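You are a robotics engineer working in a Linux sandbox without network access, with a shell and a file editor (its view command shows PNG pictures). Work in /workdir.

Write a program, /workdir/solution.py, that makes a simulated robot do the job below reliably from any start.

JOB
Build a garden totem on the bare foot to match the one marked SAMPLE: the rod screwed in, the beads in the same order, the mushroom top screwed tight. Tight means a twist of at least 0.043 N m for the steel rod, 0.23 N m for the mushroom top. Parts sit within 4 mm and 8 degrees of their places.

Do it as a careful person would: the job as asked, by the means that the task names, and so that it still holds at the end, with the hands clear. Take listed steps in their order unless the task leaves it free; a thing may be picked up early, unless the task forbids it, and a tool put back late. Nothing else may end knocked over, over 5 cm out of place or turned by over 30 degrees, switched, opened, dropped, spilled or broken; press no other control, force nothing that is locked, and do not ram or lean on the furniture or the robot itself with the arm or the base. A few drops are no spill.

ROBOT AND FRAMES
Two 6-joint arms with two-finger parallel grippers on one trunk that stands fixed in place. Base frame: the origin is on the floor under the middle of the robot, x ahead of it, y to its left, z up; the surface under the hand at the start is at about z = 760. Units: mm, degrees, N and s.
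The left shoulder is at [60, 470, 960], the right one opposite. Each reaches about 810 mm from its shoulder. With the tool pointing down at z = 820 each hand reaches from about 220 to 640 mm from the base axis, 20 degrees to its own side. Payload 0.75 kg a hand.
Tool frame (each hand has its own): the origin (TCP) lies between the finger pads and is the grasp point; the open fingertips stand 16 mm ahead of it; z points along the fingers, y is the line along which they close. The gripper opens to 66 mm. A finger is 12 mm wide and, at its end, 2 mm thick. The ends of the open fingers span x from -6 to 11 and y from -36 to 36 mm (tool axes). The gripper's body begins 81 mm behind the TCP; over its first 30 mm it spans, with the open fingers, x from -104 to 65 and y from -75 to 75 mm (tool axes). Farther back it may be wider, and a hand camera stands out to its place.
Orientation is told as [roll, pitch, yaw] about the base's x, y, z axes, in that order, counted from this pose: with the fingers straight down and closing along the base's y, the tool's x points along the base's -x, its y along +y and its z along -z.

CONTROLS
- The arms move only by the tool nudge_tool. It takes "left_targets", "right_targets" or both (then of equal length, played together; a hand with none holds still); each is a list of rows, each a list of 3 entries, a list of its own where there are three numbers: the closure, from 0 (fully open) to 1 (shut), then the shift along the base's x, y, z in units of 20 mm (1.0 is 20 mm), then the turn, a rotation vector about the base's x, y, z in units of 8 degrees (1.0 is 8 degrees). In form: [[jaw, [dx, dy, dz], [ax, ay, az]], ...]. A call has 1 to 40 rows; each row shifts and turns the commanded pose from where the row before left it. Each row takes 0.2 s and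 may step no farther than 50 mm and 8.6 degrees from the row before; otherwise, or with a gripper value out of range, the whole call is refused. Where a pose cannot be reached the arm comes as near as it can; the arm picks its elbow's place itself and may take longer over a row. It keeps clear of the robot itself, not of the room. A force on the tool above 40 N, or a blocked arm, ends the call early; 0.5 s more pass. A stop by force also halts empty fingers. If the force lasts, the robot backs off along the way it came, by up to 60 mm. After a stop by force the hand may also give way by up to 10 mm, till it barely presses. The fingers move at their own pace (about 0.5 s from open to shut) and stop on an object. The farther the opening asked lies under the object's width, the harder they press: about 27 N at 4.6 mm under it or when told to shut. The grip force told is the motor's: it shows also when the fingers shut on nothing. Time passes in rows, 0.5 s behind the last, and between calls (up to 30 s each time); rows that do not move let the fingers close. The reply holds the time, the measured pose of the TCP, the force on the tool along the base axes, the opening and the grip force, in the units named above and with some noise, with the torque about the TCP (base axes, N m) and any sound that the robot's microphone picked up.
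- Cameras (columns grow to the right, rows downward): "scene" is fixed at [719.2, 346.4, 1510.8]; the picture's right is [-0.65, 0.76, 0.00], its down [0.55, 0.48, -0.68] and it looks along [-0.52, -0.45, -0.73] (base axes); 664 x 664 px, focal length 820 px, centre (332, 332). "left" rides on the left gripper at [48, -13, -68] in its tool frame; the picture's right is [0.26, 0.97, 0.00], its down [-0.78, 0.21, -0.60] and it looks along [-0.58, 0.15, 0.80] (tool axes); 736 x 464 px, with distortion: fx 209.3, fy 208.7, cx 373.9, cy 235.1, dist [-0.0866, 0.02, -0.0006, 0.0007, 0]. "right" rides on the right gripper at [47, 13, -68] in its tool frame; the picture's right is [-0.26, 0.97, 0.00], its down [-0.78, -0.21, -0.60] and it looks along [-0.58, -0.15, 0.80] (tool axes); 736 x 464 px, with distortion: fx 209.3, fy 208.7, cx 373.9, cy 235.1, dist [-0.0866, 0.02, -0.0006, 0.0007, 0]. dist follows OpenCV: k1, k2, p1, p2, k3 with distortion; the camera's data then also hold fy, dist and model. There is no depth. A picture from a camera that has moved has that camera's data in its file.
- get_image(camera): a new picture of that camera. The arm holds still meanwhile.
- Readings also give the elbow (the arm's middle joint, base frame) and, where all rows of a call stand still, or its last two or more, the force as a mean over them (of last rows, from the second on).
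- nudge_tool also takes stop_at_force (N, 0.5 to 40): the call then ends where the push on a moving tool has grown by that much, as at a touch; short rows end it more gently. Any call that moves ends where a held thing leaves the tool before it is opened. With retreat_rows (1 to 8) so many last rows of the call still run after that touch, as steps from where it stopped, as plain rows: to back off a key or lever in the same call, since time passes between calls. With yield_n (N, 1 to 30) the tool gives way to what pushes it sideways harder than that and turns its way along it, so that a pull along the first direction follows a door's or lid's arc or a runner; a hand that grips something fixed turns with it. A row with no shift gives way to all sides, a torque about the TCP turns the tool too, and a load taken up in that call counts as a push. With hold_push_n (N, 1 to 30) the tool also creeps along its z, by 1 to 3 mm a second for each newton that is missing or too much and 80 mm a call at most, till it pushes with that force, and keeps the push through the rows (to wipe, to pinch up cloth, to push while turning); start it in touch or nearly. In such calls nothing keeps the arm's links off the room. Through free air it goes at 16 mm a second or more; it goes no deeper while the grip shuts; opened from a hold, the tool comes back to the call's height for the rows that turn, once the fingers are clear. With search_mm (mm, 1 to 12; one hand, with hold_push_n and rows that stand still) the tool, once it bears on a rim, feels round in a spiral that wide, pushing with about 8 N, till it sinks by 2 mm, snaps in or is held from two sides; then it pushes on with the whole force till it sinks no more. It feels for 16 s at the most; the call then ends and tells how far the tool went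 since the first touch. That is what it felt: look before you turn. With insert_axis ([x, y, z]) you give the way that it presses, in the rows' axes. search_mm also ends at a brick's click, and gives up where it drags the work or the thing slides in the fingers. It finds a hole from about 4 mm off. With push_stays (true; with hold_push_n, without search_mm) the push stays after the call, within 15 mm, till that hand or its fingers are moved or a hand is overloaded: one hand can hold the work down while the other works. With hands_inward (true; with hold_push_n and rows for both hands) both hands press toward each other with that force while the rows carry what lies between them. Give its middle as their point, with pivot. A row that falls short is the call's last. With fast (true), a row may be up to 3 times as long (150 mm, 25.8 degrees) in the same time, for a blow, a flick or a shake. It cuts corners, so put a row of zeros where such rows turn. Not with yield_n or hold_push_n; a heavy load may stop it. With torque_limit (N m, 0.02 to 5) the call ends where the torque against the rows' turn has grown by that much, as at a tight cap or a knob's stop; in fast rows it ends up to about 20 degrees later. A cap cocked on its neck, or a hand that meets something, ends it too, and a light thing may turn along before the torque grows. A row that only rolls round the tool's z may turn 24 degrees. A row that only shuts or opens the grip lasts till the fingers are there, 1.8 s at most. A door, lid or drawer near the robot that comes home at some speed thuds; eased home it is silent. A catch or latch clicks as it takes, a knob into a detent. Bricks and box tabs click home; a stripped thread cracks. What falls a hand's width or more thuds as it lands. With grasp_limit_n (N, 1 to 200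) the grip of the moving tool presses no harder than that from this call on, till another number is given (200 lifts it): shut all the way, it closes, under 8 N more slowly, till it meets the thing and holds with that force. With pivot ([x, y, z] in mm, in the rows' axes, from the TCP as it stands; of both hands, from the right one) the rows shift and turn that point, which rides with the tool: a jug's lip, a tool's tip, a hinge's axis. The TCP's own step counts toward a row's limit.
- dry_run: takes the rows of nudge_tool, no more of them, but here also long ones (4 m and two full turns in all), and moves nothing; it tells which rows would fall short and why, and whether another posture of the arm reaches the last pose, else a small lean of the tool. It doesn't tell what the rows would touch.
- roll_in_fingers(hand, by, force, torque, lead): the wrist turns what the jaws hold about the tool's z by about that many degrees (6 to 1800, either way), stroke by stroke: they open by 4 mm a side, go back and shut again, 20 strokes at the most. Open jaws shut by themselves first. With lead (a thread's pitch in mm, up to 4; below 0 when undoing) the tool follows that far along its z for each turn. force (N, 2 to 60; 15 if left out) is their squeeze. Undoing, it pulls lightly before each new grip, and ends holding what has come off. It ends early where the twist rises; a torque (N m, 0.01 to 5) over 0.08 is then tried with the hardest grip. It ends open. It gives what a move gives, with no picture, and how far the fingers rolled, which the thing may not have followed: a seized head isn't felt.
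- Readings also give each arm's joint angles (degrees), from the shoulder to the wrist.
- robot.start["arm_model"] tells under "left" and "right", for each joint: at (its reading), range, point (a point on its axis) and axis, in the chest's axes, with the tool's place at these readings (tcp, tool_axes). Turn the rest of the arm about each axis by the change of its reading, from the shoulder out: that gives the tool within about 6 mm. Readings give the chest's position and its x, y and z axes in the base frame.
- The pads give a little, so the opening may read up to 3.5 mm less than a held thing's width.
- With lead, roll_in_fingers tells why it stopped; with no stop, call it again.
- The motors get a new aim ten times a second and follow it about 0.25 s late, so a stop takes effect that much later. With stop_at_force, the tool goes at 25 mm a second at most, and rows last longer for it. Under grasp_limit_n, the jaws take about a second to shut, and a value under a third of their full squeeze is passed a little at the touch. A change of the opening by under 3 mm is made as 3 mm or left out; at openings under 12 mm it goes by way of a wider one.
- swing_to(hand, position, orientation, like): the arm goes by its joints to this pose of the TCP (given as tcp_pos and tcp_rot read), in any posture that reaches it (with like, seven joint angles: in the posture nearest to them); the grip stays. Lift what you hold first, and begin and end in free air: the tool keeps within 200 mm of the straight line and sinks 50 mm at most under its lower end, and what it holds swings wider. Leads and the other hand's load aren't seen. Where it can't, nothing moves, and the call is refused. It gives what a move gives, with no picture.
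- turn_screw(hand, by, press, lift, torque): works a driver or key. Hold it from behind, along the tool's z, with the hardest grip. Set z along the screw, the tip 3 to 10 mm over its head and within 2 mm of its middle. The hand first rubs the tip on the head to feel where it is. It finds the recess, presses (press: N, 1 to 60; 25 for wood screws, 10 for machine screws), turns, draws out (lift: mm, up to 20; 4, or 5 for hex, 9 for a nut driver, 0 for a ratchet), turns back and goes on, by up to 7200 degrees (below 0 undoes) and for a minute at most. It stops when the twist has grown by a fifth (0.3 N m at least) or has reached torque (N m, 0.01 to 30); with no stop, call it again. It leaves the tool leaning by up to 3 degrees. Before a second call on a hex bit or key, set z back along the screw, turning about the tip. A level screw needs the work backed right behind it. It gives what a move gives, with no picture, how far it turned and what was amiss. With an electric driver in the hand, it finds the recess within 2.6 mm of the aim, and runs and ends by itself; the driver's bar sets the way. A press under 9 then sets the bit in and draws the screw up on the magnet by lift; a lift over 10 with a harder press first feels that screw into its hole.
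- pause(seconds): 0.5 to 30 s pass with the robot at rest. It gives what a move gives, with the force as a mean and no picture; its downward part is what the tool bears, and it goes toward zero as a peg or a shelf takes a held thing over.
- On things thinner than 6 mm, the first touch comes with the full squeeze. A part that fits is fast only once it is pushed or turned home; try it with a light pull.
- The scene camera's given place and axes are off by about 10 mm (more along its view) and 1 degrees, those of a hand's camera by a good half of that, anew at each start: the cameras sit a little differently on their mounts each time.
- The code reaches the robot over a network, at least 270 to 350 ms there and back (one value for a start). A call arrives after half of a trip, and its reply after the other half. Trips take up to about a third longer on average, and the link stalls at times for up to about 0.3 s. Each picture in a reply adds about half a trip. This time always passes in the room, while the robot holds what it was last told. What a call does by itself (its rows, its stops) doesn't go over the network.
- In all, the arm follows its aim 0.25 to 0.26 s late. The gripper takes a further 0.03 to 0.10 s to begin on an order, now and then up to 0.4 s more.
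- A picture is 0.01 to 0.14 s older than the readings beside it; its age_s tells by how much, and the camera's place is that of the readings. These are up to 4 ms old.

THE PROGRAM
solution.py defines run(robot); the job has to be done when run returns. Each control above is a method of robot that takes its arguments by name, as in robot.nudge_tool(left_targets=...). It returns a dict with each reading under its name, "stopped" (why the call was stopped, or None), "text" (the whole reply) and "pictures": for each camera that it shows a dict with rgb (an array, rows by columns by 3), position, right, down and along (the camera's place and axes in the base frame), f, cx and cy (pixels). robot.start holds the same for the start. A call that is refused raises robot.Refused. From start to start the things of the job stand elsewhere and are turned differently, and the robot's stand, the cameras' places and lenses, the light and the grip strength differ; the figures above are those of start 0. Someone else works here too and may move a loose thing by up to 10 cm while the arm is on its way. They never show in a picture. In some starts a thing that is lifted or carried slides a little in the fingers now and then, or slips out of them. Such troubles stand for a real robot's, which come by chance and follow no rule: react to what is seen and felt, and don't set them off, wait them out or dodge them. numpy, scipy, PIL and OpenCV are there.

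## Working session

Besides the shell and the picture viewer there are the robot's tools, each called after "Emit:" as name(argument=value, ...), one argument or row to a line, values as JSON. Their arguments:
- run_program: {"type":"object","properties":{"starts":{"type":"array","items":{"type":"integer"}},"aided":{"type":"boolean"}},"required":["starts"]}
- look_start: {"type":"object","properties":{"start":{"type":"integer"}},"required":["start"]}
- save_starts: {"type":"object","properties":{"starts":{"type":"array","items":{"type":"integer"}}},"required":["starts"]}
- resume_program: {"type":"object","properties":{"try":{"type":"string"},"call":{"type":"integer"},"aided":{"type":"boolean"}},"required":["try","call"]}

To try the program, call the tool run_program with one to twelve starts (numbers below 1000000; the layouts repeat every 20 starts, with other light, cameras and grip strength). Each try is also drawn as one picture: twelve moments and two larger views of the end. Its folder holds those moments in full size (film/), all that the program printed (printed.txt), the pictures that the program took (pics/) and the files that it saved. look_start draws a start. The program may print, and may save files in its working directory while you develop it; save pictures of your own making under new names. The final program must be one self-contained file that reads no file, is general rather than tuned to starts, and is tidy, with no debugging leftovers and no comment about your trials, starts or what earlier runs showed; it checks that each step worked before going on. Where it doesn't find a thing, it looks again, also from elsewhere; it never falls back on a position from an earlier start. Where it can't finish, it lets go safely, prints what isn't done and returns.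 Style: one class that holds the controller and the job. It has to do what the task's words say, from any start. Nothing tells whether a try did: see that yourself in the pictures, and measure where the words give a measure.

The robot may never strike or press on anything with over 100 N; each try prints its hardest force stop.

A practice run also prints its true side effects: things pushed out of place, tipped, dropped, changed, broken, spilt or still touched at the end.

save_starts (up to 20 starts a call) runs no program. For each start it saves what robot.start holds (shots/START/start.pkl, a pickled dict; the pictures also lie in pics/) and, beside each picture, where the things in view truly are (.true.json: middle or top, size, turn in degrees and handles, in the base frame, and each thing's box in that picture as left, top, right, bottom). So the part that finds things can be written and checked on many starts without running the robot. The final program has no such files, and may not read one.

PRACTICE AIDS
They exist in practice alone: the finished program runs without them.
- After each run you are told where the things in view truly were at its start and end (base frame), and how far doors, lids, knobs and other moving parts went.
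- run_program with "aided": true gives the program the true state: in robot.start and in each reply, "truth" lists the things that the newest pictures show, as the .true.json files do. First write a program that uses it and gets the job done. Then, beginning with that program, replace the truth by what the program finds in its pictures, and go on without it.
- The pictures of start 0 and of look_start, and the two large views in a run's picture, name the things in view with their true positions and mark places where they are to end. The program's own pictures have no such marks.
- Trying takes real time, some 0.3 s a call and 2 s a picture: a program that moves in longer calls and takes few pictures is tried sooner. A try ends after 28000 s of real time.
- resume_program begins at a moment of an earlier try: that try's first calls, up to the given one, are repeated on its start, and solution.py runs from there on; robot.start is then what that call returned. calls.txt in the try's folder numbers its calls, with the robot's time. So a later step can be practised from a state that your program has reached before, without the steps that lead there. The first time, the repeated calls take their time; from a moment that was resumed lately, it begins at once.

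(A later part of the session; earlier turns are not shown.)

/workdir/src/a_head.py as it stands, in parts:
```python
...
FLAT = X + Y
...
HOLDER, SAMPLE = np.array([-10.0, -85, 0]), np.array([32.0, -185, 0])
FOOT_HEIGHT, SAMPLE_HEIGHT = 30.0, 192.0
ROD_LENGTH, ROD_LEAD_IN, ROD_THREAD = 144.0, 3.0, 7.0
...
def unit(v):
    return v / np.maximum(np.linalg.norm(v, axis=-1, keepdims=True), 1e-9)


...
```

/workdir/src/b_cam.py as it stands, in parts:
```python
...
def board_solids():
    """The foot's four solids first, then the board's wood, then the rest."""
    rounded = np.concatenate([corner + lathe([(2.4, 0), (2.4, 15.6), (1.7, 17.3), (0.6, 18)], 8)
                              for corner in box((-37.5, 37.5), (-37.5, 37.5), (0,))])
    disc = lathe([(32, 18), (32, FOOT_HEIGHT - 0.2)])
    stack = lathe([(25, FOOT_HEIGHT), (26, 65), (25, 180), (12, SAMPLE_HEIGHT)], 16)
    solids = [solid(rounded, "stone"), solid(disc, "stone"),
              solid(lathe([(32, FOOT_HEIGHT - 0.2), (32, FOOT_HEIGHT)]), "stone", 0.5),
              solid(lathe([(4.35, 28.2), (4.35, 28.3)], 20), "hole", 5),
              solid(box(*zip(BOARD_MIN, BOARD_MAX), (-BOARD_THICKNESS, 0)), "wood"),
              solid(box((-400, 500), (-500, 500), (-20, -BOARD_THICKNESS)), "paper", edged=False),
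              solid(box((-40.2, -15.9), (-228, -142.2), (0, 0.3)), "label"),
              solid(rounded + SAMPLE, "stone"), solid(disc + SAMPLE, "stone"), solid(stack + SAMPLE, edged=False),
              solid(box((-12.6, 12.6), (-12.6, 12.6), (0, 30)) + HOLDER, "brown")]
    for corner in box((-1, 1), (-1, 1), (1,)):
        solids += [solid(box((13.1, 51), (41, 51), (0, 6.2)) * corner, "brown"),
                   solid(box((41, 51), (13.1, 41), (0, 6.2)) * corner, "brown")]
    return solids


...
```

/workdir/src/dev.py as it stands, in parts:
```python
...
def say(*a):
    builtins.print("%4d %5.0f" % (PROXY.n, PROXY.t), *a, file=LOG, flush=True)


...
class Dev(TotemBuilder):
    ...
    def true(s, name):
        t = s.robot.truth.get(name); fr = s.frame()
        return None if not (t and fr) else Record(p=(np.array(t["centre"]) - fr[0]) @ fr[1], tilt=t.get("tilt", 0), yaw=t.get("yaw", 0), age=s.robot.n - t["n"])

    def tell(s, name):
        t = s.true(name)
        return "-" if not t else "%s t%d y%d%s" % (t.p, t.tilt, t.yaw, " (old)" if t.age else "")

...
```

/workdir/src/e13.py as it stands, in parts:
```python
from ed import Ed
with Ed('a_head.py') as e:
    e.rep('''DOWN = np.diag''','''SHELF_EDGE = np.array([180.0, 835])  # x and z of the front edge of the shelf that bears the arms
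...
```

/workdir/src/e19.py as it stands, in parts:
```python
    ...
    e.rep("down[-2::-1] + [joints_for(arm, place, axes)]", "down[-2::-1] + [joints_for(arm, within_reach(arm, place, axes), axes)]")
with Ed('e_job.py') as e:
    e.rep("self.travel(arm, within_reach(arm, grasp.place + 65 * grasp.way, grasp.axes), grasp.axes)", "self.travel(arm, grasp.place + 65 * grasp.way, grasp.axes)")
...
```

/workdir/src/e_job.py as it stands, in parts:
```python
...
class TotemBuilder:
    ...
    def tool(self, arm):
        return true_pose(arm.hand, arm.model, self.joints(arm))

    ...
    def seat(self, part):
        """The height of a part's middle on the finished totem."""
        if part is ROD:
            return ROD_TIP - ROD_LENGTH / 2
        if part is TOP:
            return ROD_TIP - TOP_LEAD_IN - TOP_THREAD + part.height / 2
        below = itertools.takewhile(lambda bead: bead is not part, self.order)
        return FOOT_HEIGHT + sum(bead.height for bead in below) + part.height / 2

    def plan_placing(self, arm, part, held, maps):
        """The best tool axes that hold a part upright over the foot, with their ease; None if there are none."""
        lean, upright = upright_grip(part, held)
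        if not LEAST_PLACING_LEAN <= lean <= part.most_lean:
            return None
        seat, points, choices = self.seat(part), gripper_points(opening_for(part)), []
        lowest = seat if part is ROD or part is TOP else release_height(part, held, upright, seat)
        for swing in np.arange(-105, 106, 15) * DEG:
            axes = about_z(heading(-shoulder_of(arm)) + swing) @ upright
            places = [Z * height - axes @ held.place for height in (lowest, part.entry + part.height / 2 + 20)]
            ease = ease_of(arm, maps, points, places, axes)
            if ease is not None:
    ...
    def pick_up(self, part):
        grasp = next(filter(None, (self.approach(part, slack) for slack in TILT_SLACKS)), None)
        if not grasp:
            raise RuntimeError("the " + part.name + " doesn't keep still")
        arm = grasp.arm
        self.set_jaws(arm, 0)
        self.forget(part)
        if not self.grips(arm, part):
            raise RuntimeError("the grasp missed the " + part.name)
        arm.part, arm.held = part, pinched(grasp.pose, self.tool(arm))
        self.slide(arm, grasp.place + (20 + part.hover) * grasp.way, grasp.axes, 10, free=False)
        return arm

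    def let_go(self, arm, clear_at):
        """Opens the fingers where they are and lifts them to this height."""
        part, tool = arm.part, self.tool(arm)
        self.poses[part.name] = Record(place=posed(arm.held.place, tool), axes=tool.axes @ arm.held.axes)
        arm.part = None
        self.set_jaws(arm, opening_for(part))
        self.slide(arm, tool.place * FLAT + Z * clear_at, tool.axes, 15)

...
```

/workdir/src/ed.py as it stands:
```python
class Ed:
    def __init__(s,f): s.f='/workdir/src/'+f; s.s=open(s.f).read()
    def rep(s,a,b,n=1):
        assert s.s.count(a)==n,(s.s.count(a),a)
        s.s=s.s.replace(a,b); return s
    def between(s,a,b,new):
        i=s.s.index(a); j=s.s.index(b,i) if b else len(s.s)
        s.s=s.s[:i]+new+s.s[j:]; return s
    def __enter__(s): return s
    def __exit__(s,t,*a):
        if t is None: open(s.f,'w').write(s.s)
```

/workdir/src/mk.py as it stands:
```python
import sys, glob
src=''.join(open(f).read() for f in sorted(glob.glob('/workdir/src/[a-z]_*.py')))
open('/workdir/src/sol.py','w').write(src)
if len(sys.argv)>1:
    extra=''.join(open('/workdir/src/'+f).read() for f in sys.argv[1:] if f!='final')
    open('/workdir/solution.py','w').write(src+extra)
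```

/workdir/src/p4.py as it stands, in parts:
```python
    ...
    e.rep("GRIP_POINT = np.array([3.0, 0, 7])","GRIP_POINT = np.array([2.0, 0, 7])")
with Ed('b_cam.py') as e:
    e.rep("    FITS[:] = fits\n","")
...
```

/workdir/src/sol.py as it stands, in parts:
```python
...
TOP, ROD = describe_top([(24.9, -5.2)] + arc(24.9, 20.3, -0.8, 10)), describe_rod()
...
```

```bash
cd /workdir/src; cat > e20.py <<'EOF'
from ed import Ed
with Ed('e_job.py') as e:
    e.rep("""        self.slide(arm, grasp.place + (20 + part.hover) * grasp.way, grasp.axes, 10, free=False)
        return arm
""", """        if part is ROD:
            self.draw_out(arm)
        self.slide(arm, grasp.place + (20 + part.hover) * grasp.way, grasp.axes, 10, free=False)
        return arm

    def draw_out(self, arm):
        \"\"\"Eases the rod out of its holder. A pull toward the wrist would cock it, so the hand bears the other way.\"\"\"
        start, aim = self.tool(arm), 0.0
        ahead = unit(start.axes[:, 2] * FLAT)
        for _ in range(20):
            risen = self.tool(arm).place[2] - start.place[2]
            if risen > 2 * HOLDER_HEIGHT:
                return
            bias, aim = np.interp(aim - risen, (4, 14), (1.5, 5)), min(aim, risen + 9) + 7
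            self.slide(arm, start.place + aim * Z + bias * ahead, start.axes, 3.5, free=False)
        self.let_go(arm, start.place[2] + 120)
        raise RuntimeError("the rod sticks in its holder")
""")
with Ed('a_head.py') as e:
    e.rep("FOOT_HEIGHT, SAMPLE_HEIGHT = 30.0, 192.0", "FOOT_HEIGHT, HOLDER_HEIGHT, SAMPLE_HEIGHT = 30.0, 30.0, 192.0")
with Ed('b_cam.py') as e:
    e.rep("(-12.6, 12.6), (0, 30))", "(-12.6, 12.6), (0, HOLDER_HEIGHT))")
EOF
python3 e20.py
cat > p12.py <<'EOF'
# experiment: draw the rod out with a false sideways offset; stop after its length is felt
_draw = Dev.draw_out
def draw_out(s, arm):
    c = np.random.default_rng(int(abs(s.robot.start["left_tcp_pos"][0] * 1000 + s.robot.start["right_tcp_pos"][2] * 10)))
    err = ERRORS[c.integers(len(ERRORS))]; t0 = s.tool(arm); out = unit(t0.axes[:, 2] * FLAT); inner = s.slide; notes = []
    def slide(a, p, *r, **k):
        inner(a, p + err * out, *r, **k); t = s.tool(a); rod = s.true("steel rod")
        notes.append("[%.0f: b%.1f x%.1f z%.1f rod %d t%d]" % (p[2] - t0.place[2], (p - t0.place) @ out, (t.place - t0.place) @ out, t.place[2] - t0.place[2], rod.p[2] - 72, rod.tilt))
    s.slide = slide
    try: _draw(s, arm)
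    finally: del s.slide; say("DRAW err", err, *notes, "board", s.tell("totem board"))
Dev.draw_out = draw_out
ERRORS = [-3, -4.5, -6]
_steps = Dev.steps
Dev.steps = lambda s: itertools.islice(_steps(s), 3)
EOF
python3 mk.py dev.py p12.py
```

```text
(no output)
```

Emit:
run_program(
  starts=[1028,1029,408,409,413,419,407,411],
  aided=true,
)

```text
start 1028: the program ran to its end; ended at 127 s after 76 calls; force stops 0; side effects: none; picture: runs/054_start1028/film.png
truly, at the start (base frame, mm): blue bead middle [314.0, 73.0, 785.0], turned -24.0 degrees; yellow bead middle [424.0, 65.0, 778.0], turned 66.0 degrees; green bead middle [296.0, -96.0, 788.0], turned 5.0 degrees; pink bead middle [408.0, 145.0, 778.0], turned 88.0 degrees; purple bead middle [486.0, 134.0, 783.0], turned 172.0 degrees; steel rod middle [415.0, -135.0, 842.0], turned -90.0 degrees; mushroom top middle [293.0, -7.0, 790.0], turned -123.0 degrees; bare totem foot middle [425.0, -50.0, 785.0], turned -90.0 degrees; totem board middle [395.0, -50.0, 780.0], turned -90.0 degrees; sample totem middle [457.0, -235.0, 866.0], turned -90.0 degrees
truly, at the end (base frame, mm): blue bead middle [314.0, 73.0, 785.0], turned -24.0 degrees; yellow bead middle [424.0, 65.0, 778.0], turned 66.0 degrees; green bead middle [296.0, -96.0, 788.0], turned 5.0 degrees; pink bead middle [408.0, 145.0, 778.0], turned 88.0 degrees; purple bead middle [486.0, 134.0, 783.0], turned 172.0 degrees; steel rod middle [426.0, -51.0, 869.0], turned -90.0 degrees; mushroom top middle [293.0, -7.0, 790.0], turned -123.0 degrees; sample totem middle [457.0, -235.0, 866.0], turned -90.0 degrees

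start 1029: the program ran to its end; ended at 125 s after 79 calls; force stops 0; side effects: none; picture: runs/054_start1029/film.png
truly, at the start (base frame, mm): blue bead middle [439.0, -23.0, 785.0], turned -19.0 degrees; yellow bead middle [375.0, 160.0, 775.0], turned -100.0 degrees; green bead middle [468.0, -123.0, 788.0], turned 126.0 degrees; pink bead middle [507.0, 176.0, 778.0], turned -101.0 degrees; purple bead middle [362.0, -134.0, 773.0], turned 143.0 degrees; steel rod middle [515.0, -35.0, 842.0], turned -90.0 degrees; mushroom top middle [439.0, 70.0, 790.0], turned 1.0 degrees; sample totem middle [557.0, -135.0, 866.0], turned -90.0 degrees; totem board middle [495.0, 50.0, 780.0], turned -90.0 degrees; bare totem foot middle [525.0, 50.0, 785.0], turned -90.0 degrees
truly, at the end (base frame, mm): blue bead middle [439.0, -23.0, 785.0], turned -19.0 degrees; yellow bead middle [375.0, 160.0, 775.0], turned -100.0 degrees; green bead middle [468.0, -123.0, 788.0], turned 126.0 degrees; pink bead middle [507.0, 176.0, 778.0], turned -101.0 degrees; purple bead middle [362.0, -134.0, 773.0], turned 143.0 degrees; steel rod middle [526.0, 49.0, 869.0], turned -87.0 degrees; mushroom top middle [439.0, 70.0, 790.0], turned 1.0 degrees

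start 408: the program ran to its end; ended at 129 s after 80 calls; force stops 0; side effects: none; picture: runs/054_start408/film.png
truly, at the start (base frame, mm): blue bead middle [314.0, 73.0, 785.0], turned -24.0 degrees; yellow bead middle [424.0, 65.0, 778.0], turned 66.0 degrees; green bead middle [296.0, -96.0, 788.0], turned 5.0 degrees; pink bead middle [408.0, 145.0, 778.0], turned 88.0 degrees; purple bead middle [486.0, 134.0, 783.0], turned 172.0 degrees; steel rod middle [415.0, -135.0, 842.0], turned -90.0 degrees; mushroom top middle [293.0, -7.0, 790.0], turned -123.0 degrees; sample totem middle [457.0, -235.0, 866.0], turned -90.0 degrees; bare totem foot middle [425.0, -50.0, 785.0], turned -90.0 degrees; totem board middle [395.0, -50.0, 780.0], turned -90.0 degrees; phone middle [659.0, 183.0, 765.0], turned -126.0 degrees
truly, at the end (base frame, mm): blue bead middle [314.0, 74.0, 785.0], turned -24.0 degrees; yellow bead middle [424.0, 66.0, 778.0], turned 66.0 degrees; green bead middle [296.0, -95.0, 788.0], turned 5.0 degrees; pink bead middle [408.0, 146.0, 778.0], turned 88.0 degrees; purple bead middle [486.0, 135.0, 783.0], turned 172.0 degrees; steel rod middle [425.0, -50.0, 869.0], turned -90.0 degrees; mushroom top middle [293.0, -6.0, 790.0], turned -123.0 degrees; sample totem middle [456.0, -234.0, 866.0], turned -90.0 degrees

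start 409: the program ran to its end; ended at 120 s after 79 calls; force stops 0; side effects: none; picture: runs/054_start409/film.png
truly, at the start (base frame, mm): blue bead middle [439.0, -23.0, 785.0], turned -19.0 degrees; yellow bead middle [375.0, 160.0, 775.0], turned -100.0 degrees; green bead middle [468.0, -123.0, 788.0], turned 126.0 degrees; pink bead middle [507.0, 176.0, 778.0], turned -101.0 degrees; purple bead middle [362.0, -134.0, 773.0], turned 143.0 degrees; steel rod middle [515.0, -35.0, 842.0], turned -90.0 degrees; mushroom top middle [439.0, 70.0, 790.0], turned 1.0 degrees; totem board middle [495.0, 50.0, 780.0], turned -90.0 degrees; bare totem foot middle [525.0, 50.0, 785.0], turned -90.0 degrees; sample totem middle [557.0, -135.0, 866.0], turned -90.0 degrees
truly, at the end (base frame, mm): blue bead middle [439.0, -23.0, 785.0], turned -19.0 degrees; yellow bead middle [374.0, 160.0, 775.0], turned -100.0 degrees; green bead middle [468.0, -123.0, 788.0], turned 126.0 degrees; pink bead middle [507.0, 176.0, 778.0], turned -101.0 degrees; purple bead middle [362.0, -134.0, 773.0], turned 143.0 degrees; steel rod middle [525.0, 49.0, 869.0], turned -84.0 degrees; mushroom top middle [439.0, 70.0, 790.0], turned 1.0 degrees

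start 413: the program ran to its end; ended at 119 s after 72 calls; force stops 0; side effects: none; picture: runs/054_start413/film.png
truly, at the start (base frame, mm): blue bead middle [520.0, -38.0, 785.0], turned 10.0 degrees; yellow bead middle [451.0, 125.0, 768.0], turned 1.0 degrees; green bead middle [511.0, -130.0, 788.0], turned 46.0 degrees; pink bead middle [417.0, -93.0, 776.0], turned 42.0 degrees; purple bead middle [584.0, -288.0, 773.0], turned 37.0 degrees; steel rod middle [672.0, -155.0, 842.0], turned -45.0 degrees; mushroom top middle [346.0, 50.0, 780.0], turned -104.0 degrees; totem board middle [598.0, -109.0, 780.0], turned -45.0 degrees; bare totem foot middle [619.0, -88.0, 785.0], turned -45.0 degrees; phone middle [619.0, 242.0, 765.0], turned -81.0 degrees
truly, at the end (base frame, mm): blue bead middle [520.0, -38.0, 785.0], turned 10.0 degrees; yellow bead middle [451.0, 125.0, 768.0], turned 1.0 degrees; green bead middle [511.0, -130.0, 788.0], turned 46.0 degrees; pink bead middle [417.0, -93.0, 776.0], turned 42.0 degrees; purple bead middle [584.0, -288.0, 773.0], turned 37.0 degrees; steel rod middle [672.0, -155.0, 842.0], turned -45.0 degrees; mushroom top middle [346.0, 50.0, 780.0], turned -104.0 degrees
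13 Trouble: the sample's beads can't be made out
21 Trouble: the sample's beads can't be made out
29 Trouble: the sample's beads can't be made out
37 Trouble: the sample's beads can't be made out
45 Trouble: the sample's beads can't be made out
53 Trouble: the sample's beads can't be made out
61 Trouble: the sample's beads can't be made out
69 Trouble: the sample's beads can't be made out
69 Not done: reading the sample, standing the rod in the foot

start 419: the program ran to its end; ended at 115 s after 79 calls; force stops 0; side effects: none; picture: runs/054_start419/film.png
truly, at the start (base frame, mm): blue bead middle [614.0, -295.0, 782.0], turned -63.0 degrees; yellow bead middle [544.0, -25.0, 778.0], turned -71.0 degrees; green bead middle [528.0, -163.0, 788.0], turned -105.0 degrees; pink bead middle [333.0, 26.0, 768.0], turned -122.0 degrees; purple bead middle [443.0, -141.0, 773.0], turned -92.0 degrees; steel rod middle [672.0, -155.0, 842.0], turned -45.0 degrees; mushroom top middle [480.0, 77.0, 790.0], turned 172.0 degrees; totem board middle [598.0, -109.0, 780.0], turned -45.0 degrees; bare totem foot middle [619.0, -88.0, 785.0], turned -45.0 degrees
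truly, at the end (base frame, mm): blue bead middle [612.0, -296.0, 782.0], turned -63.0 degrees; yellow bead middle [543.0, -26.0, 778.0], turned -72.0 degrees; green bead middle [527.0, -164.0, 788.0], turned -105.0 degrees; pink bead middle [333.0, 26.0, 768.0], turned -122.0 degrees; purple bead middle [443.0, -141.0, 773.0], turned -92.0 degrees; steel rod middle [617.0, -89.0, 869.0], turned -41.0 degrees; mushroom top middle [479.0, 77.0, 790.0], turned 172.0 degrees

start 407: the program ran to its end; ended at 642 s after 443 calls; force stops 0; side effects: none; picture: runs/054_start407/film.png
truly, at the start (base frame, mm): blue bead middle [402.0, -65.0, 785.0], turned -94.0 degrees; yellow bead middle [555.0, 155.0, 778.0], turned -90.0 degrees; green bead middle [416.0, 46.0, 788.0], turned -88.0 degrees; pink bead middle [550.0, 341.0, 768.0], turned 26.0 degrees; purple bead middle [399.0, 156.0, 783.0], turned -176.0 degrees; steel rod middle [515.0, -35.0, 842.0], turned -90.0 degrees; mushroom top middle [475.0, 146.0, 790.0], turned -84.0 degrees; sample totem middle [557.0, -135.0, 866.0], turned -90.0 degrees; totem board middle [495.0, 50.0, 780.0], turned -90.0 degrees; bare totem foot middle [525.0, 50.0, 785.0], turned -90.0 degrees
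truly, at the end (base frame, mm): blue bead middle [401.0, -64.0, 785.0], turned -94.0 degrees; yellow bead middle [554.0, 156.0, 778.0], turned -90.0 degrees; green bead middle [415.0, 47.0, 788.0], turned -88.0 degrees; pink bead middle [550.0, 341.0, 768.0], turned 26.0 degrees; purple bead middle [398.0, 157.0, 783.0], turned -176.0 degrees; steel rod middle [478.0, 31.0, 797.0], turned -88.0 degrees; mushroom top middle [474.0, 147.0, 790.0], turned -84.0 degrees
62 Trouble: the foot doesn't show where it should
92 Trouble: the foot doesn't show where it should
138 Trouble: the steel rod doesn't go in
212 Trouble: the steel rod doesn't go in
289 Trouble: the steel rod doesn't go in
365 Trouble: the steel rod doesn't show on the totem
399 Trouble: the steel rod isn't found
440 Trouble: the steel rod isn't found
440 Not done: standing the rod in the foot

start 411: the program ran to its end; ended at 115 s after 78 calls; force stops 0; side effects: none; picture: runs/054_start411/film.png
truly, at the start (base frame, mm): blue bead middle [376.0, -123.0, 783.0], turned 149.0 degrees; yellow bead middle [515.0, 275.0, 768.0], turned 118.0 degrees; green bead middle [408.0, -205.0, 788.0], turned -90.0 degrees; pink bead middle [436.0, 148.0, 778.0], turned 105.0 degrees; purple bead middle [439.0, 23.0, 783.0], turned 107.0 degrees; steel rod middle [515.0, -85.0, 842.0], turned -90.0 degrees; mushroom top middle [540.0, 128.0, 790.0], turned -49.0 degrees; sample totem middle [557.0, -185.0, 866.0], turned -90.0 degrees; totem board middle [495.0, 0.0, 780.0], turned -90.0 degrees; bare totem foot middle [525.0, 0.0, 785.0], turned -90.0 degrees
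truly, at the end (base frame, mm): blue bead middle [376.0, -123.0, 783.0], turned 149.0 degrees; yellow bead middle [515.0, 275.0, 768.0], turned 118.0 degrees; green bead middle [408.0, -205.0, 788.0], turned -90.0 degrees; pink bead middle [436.0, 148.0, 778.0], turned 105.0 degrees; purple bead middle [439.0, 23.0, 783.0], turned 107.0 degrees; steel rod middle [526.0, 1.0, 869.0], turned -58.0 degrees; mushroom top middle [540.0, 128.0, 790.0], turned -49.0 degrees
```

```bash
cd /workdir; for d in runs/054_*; do echo $d; grep -E "DRAW|PRINT|length felt|touch got|hold changed" $d/log.txt | cut -c12-700; done
```

```text
runs/054_start1028
DRAW err -3 [7: b1.5 x-1.1 z6.1 rod 7 t0] [14: b1.5 x-2.5 z14.0 rod 0 t3] [21: b1.5 x-3.1 z20.2 rod 7 t3] [28: b1.5 x-2.9 z27.2 rod 13 t3] [35: b1.5 x-3.4 z31.7 rod 18 t3] [42: b1.5 x-2.8 z39.3 rod 26 t3] [49: b1.5 x-3.1 z44.3 rod 31 t3] [56: b1.7 x-2.1 z54.3 rod 41 t3] [63: b1.5 x-2.8 z59.3 rod 46 t3] [70: b1.5 x-2.5 z66.7 rod 53 t3] board [-30.   0.  10.] t0 y-90
     length felt [ 9.8 -0.  11.7]
  touch got 3.0 end [ 0.8 -0.5 27. ] true [ 1. -1. 99.] t0 y-90 foot [ 1. -1. 15.] t0 y-90
runs/054_start1029
DRAW err -3 [7: b1.5 x-2.8 z0.5 rod 1 t2] [14: b2.4 x-2.5 z10.4 rod 11 t2] [21: b1.5 x-2.8 z19.0 rod 19 t2] [28: b1.5 x-2.2 z26.1 rod 26 t2] [35: b1.5 x-2.2 z31.6 rod 32 t2] [42: b1.5 x-1.8 z39.8 rod 40 t3] [49: b1.5 x-2.9 z45.3 rod 45 t2] [56: b1.5 x-2.6 z53.0 rod 53 t2] [63: b1.5 x-2.6 z59.2 rod 59 t2] [70: b1.5 x-2.9 z67.4 rod 67 t2] board [-30.   0.  10.] t0 y-90
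     hold changed pose([-11.   -0.  -13.7] z[-0.53, 0.0, -0.85]) -> pose([ -9.2  -0.  -14.7] z[-0.46, 0.0, -0.89]) est [  6.2   9.7 102. ]
     length felt [ 2.2 -0.  -0.4]
  touch got 3.7 end [ 0.4 -1.1 26.3] true [ 1. -1. 99.] t0 y-87 foot [ 1. -1. 15.] t0 y-90
runs/054_start407
DRAW err -6 [7: b1.5 x-3.0 z1.9 rod 2 t5] [14: b1.9 x-4.4 z2.1 rod 2 t5] [18: b4.2 x-3.3 z13.1 rod 13 t3] [25: b1.9 x-3.8 z22.7 rod 23 t4] [32: b1.5 x-7.1 z24.4 rod 25 t5] [39: b2.8 x-2.5 z39.9 rod 40 t6] [46: b1.5 x-4.5 z44.5 rod 45 t6] [53: b1.5 x-3.7 z52.2 rod 52 t6] [60: b1.5 x-5.8 z56.1 rod 56 t6] [67: b1.5 x-5.2 z65.9 rod 66 t6] board [-31.   1.  10.] t0 y-90
PRINT Trouble: the foot doesn't show where it should
PRINT Trouble: the foot doesn't show where it should
     length felt [-0.1 -0.  -0.1]
  touch got 0.2 end [ 1.6 -0.7 29.8] true [ -2.   2. 102.] t7 y-86 foot [-1.  1. 15.] t0 y-90
     hold changed pose([-11.2  -0.  -13.6] z[-0.53, -0.0, -0.85]) -> pose([-16.9  -0.   -8.5] z[-0.77, -0.0, -0.64]) est [  4.6  -5.7 117.7]
PRINT Trouble: the steel rod doesn't go in
     length felt [-2.2 -0.  -1.9]
  touch got 0.1 end [ 0.6 -0.7 29.9] true [-9. -3. 97.] t25 y-29 foot [-1.  1. 15.] t0 y-90
  touch got -0.4 end [ 0.9 -1.5 30.4] true [-8. -3. 98.] t22 y-28 foot [-1.  1. 15.] t0 y-90
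  touch got 1.1 end [ 0.7 -0.9 28.9] true [-10.  -4.  96.] t27 y-30 foot [ 0.  1. 15.] t0 y-90
PRINT Trouble: the steel rod doesn't go in
     length felt [-0.5 -0.  -0.4]
     hold changed pose([-19.7  -0.  -10.8] z[-0.77, -0.0, -0.64]) -> pose([-22.6  -0.   -6.6] z[-0.87, -0.0, -0.49]) est [  5.6  -0.3 101.6]
  touch got -0.6 end [-5.8 -4.2 30.6] true [-8. -4. 97.] t25 y-30 foot [ 0.  1. 15.] t0 y-90
     hold changed pose([-18.9  -0.  -11.8] z[-0.74, -0.0, -0.68]) -> pose([-21.9  -0.   -7.7] z[-0.85, -0.0, -0.53]) est [  5.3   0.1 102.4]
  touch got -1.5 end [-6.5 -4.1 31.5] true [-8. -4. 98.] t23 y-29 foot [ 0.  1. 15.] t0 y-90
  touch got 0.9 end [ 0.7 -0.8 29.1] true [-10.  -4.  95.] t28 y-30 foot [ 0.  1. 15.] t0 y-90
PRINT Trouble: the steel rod doesn't go in
     length felt [-0.1 -0.  -0.1]
  touch got -0.0 end [ 0.5 -1.8 30. ] true [-9. -4. 96.] t26 y-30 foot [ 0.  0. 15.] t0 y-90
     hold changed pose([-18.9  -0.  -11.9] z[-0.74, -0.0, -0.68]) -> pose([-22.   -0.   -7.7] z[-0.85, -0.0, -0.53]) est [  5.8  -0.3 102.3]
  touch got -1.4 end [-6.  -4.5 31.4] true [-7. -4. 98.] t23 y-29 foot [ 0.  0. 15.] t0 y-90
  touch got 2.4 end [-0.9 -3.5 27.6] true [-13.  -7.  93.] t32 y-30 foot [ 0.  0. 15.] t0 y-90
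PRINT Trouble: the steel rod doesn't show on the totem
PRINT Trouble: the steel rod isn't found
PRINT Trouble: the steel rod isn't found
PRINT Not done: standing the rod in the foot
runs/054_start408
DRAW err -4.5 [7: b1.5 x-3.1 z0.6 rod 1 t4] [14: b2.3 x-3.3 z9.9 rod 10 t4] [21: b1.5 x-4.5 z16.9 rod 17 t4] [28: b1.5 x-3.3 z25.8 rod 26 t4] [35: b1.5 x-3.2 z33.2 rod 33 t5] [42: b1.5 x-4.0 z38.6 rod 39 t4] [49: b1.5 x-4.3 z45.0 rod 45 t4] [56: b1.5 x-3.6 z52.0 rod 52 t4] [63: b1.5 x-4.0 z59.0 rod 59 t4] [70: b1.5 x-3.6 z67.8 rod 68 t4] board [-30.   1.  10.] t0 y-90
     hold changed pose([-14.    0.  -11.7] z[-0.64, -0.0, -0.77]) -> pose([-12.1   0.  -13.1] z[-0.57, -0.0, -0.82]) est [  9.8   8.6 101.9]
     length felt [ 2.2  0.  -0.9]
  touch got 3.2 end [ 0.5 -1.3 26.8] true [ 0.  0. 99.] t0 y-90 foot [ 0.  0. 15.] t0 y-90
runs/054_start409
DRAW err -3 [7: b1.5 x-2.6 z0.5 rod 1 t4] [14: b2.4 x-2.9 z9.1 rod 9 t5] [21: b1.8 x-4.0 z15.8 rod 16 t5] [28: b1.9 x-3.3 z22.6 rod 23 t5] [35: b2.0 x-3.6 z29.7 rod 30 t5] [42: b1.9 x-3.3 z37.9 rod 38 t5] [49: b1.5 x-2.7 z44.5 rod 45 t5] [56: b1.7 x-3.2 z50.4 rod 50 t5] [63: b2.1 x-1.7 z62.4 rod 62 t5] board [-30.   0.  10.] t0 y-90
     hold changed pose([-11.3  -0.  -13.1] z[-0.53, 0.0, -0.85]) -> pose([ -9.2  -0.  -14.3] z[-0.44, 0.0, -0.9]) est [  5.9   9.9 102. ]
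     length felt [ 2.4 -0.  -0.7]
  touch got 3.6 end [ 0.4 -1.1 26.4] true [ 0. -1. 99.] t0 y-84 foot [ 0. -1. 15.] t0 y-90
runs/054_start411
DRAW err -4.5 [7: b1.5 x-2.3 z6.1 rod 7 t2] [14: b1.5 x-2.9 z12.9 rod 13 t3] [21: b1.5 x-3.3 z21.0 rod 21 t3] [28: b1.5 x-3.5 z28.3 rod 29 t3] [35: b1.5 x-2.6 z36.9 rod 37 t3] [42: b1.5 x-3.0 z43.0 rod 43 t3] [49: b1.5 x-2.6 z49.2 rod 50 t3] [56: b1.5 x-2.6 z56.1 rod 57 t3] [63: b1.5 x-2.7 z64.1 rod 65 t3] board [-30.   0.  10.] t0 y-90
     hold changed pose([-11.2  -0.  -13.6] z[-0.53, 0.0, -0.85]) -> pose([ -9.9  -0.  -14.4] z[-0.48, 0.0, -0.88]) est [ -8.9   5.4 102. ]
     length felt [ 1.4 -0.  -0.6]
     hold changed pose([ -9.8  -0.  -14.3] z[-0.48, 0.0, -0.88]) -> pose([ -8.7  -0.  -14.9] z[-0.43, 0.0, -0.9]) est [-1.  -1.1 98.2]
  touch got 3.7 end [ 1.9  1.5 26.3] true [ 1.  0. 99.] t0 y-58 foot [ 1.  0. 15.] t0 y-90
runs/054_start413
PRINT Trouble: the sample's beads can't be made out
PRINT Trouble: the sample's beads can't be made out
PRINT Trouble: the sample's beads can't be made out
PRINT Trouble: the sample's beads can't be made out
PRINT Trouble: the sample's beads can't be made out
PRINT Trouble: the sample's beads can't be made out
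PRINT Trouble: the sample's beads can't be made out
PRINT Trouble: the sample's beads can't be made out
PRINT Not done: reading the sample, standing the rod in the foot
runs/054_start419
DRAW err -6 [7: b1.5 x-3.3 z4.1 rod 4 t5] [14: b1.5 x-4.8 z4.4 rod 5 t5] [20: b3.5 x-4.4 z15.0 rod 16 t5] [27: b2.0 x-6.0 z21.8 rod 22 t5] [34: b2.1 x-4.5 z30.6 rod 31 t5] [41: b1.5 x-5.3 z35.4 rod 36 t5] [48: b2.2 x-4.5 z44.4 rod 45 t6] [55: b1.5 x-4.5 z54.3 rod 54 t6] [62: b1.5 x-4.8 z56.8 rod 57 t6] [69: b2.0 x-3.7 z65.4 rod 65 t6] board [-32.1   0.7  10. ] t0 y-45
     hold changed pose([-13.9   0.  -11.7] z[-0.64, -0.0, -0.76]) -> pose([-11.8   0.  -13.2] z[-0.56, -0.0, -0.83]) est [  1.4  11.5 101.8]
     length felt [ 2.4  0.  -1.2]
  touch got 3.4 end [-0.3 -0.  26.6] true [-2.4  0.7 99. ] t0 y-41 foot [-2.4  0.7 15. ] t0 y-45
```

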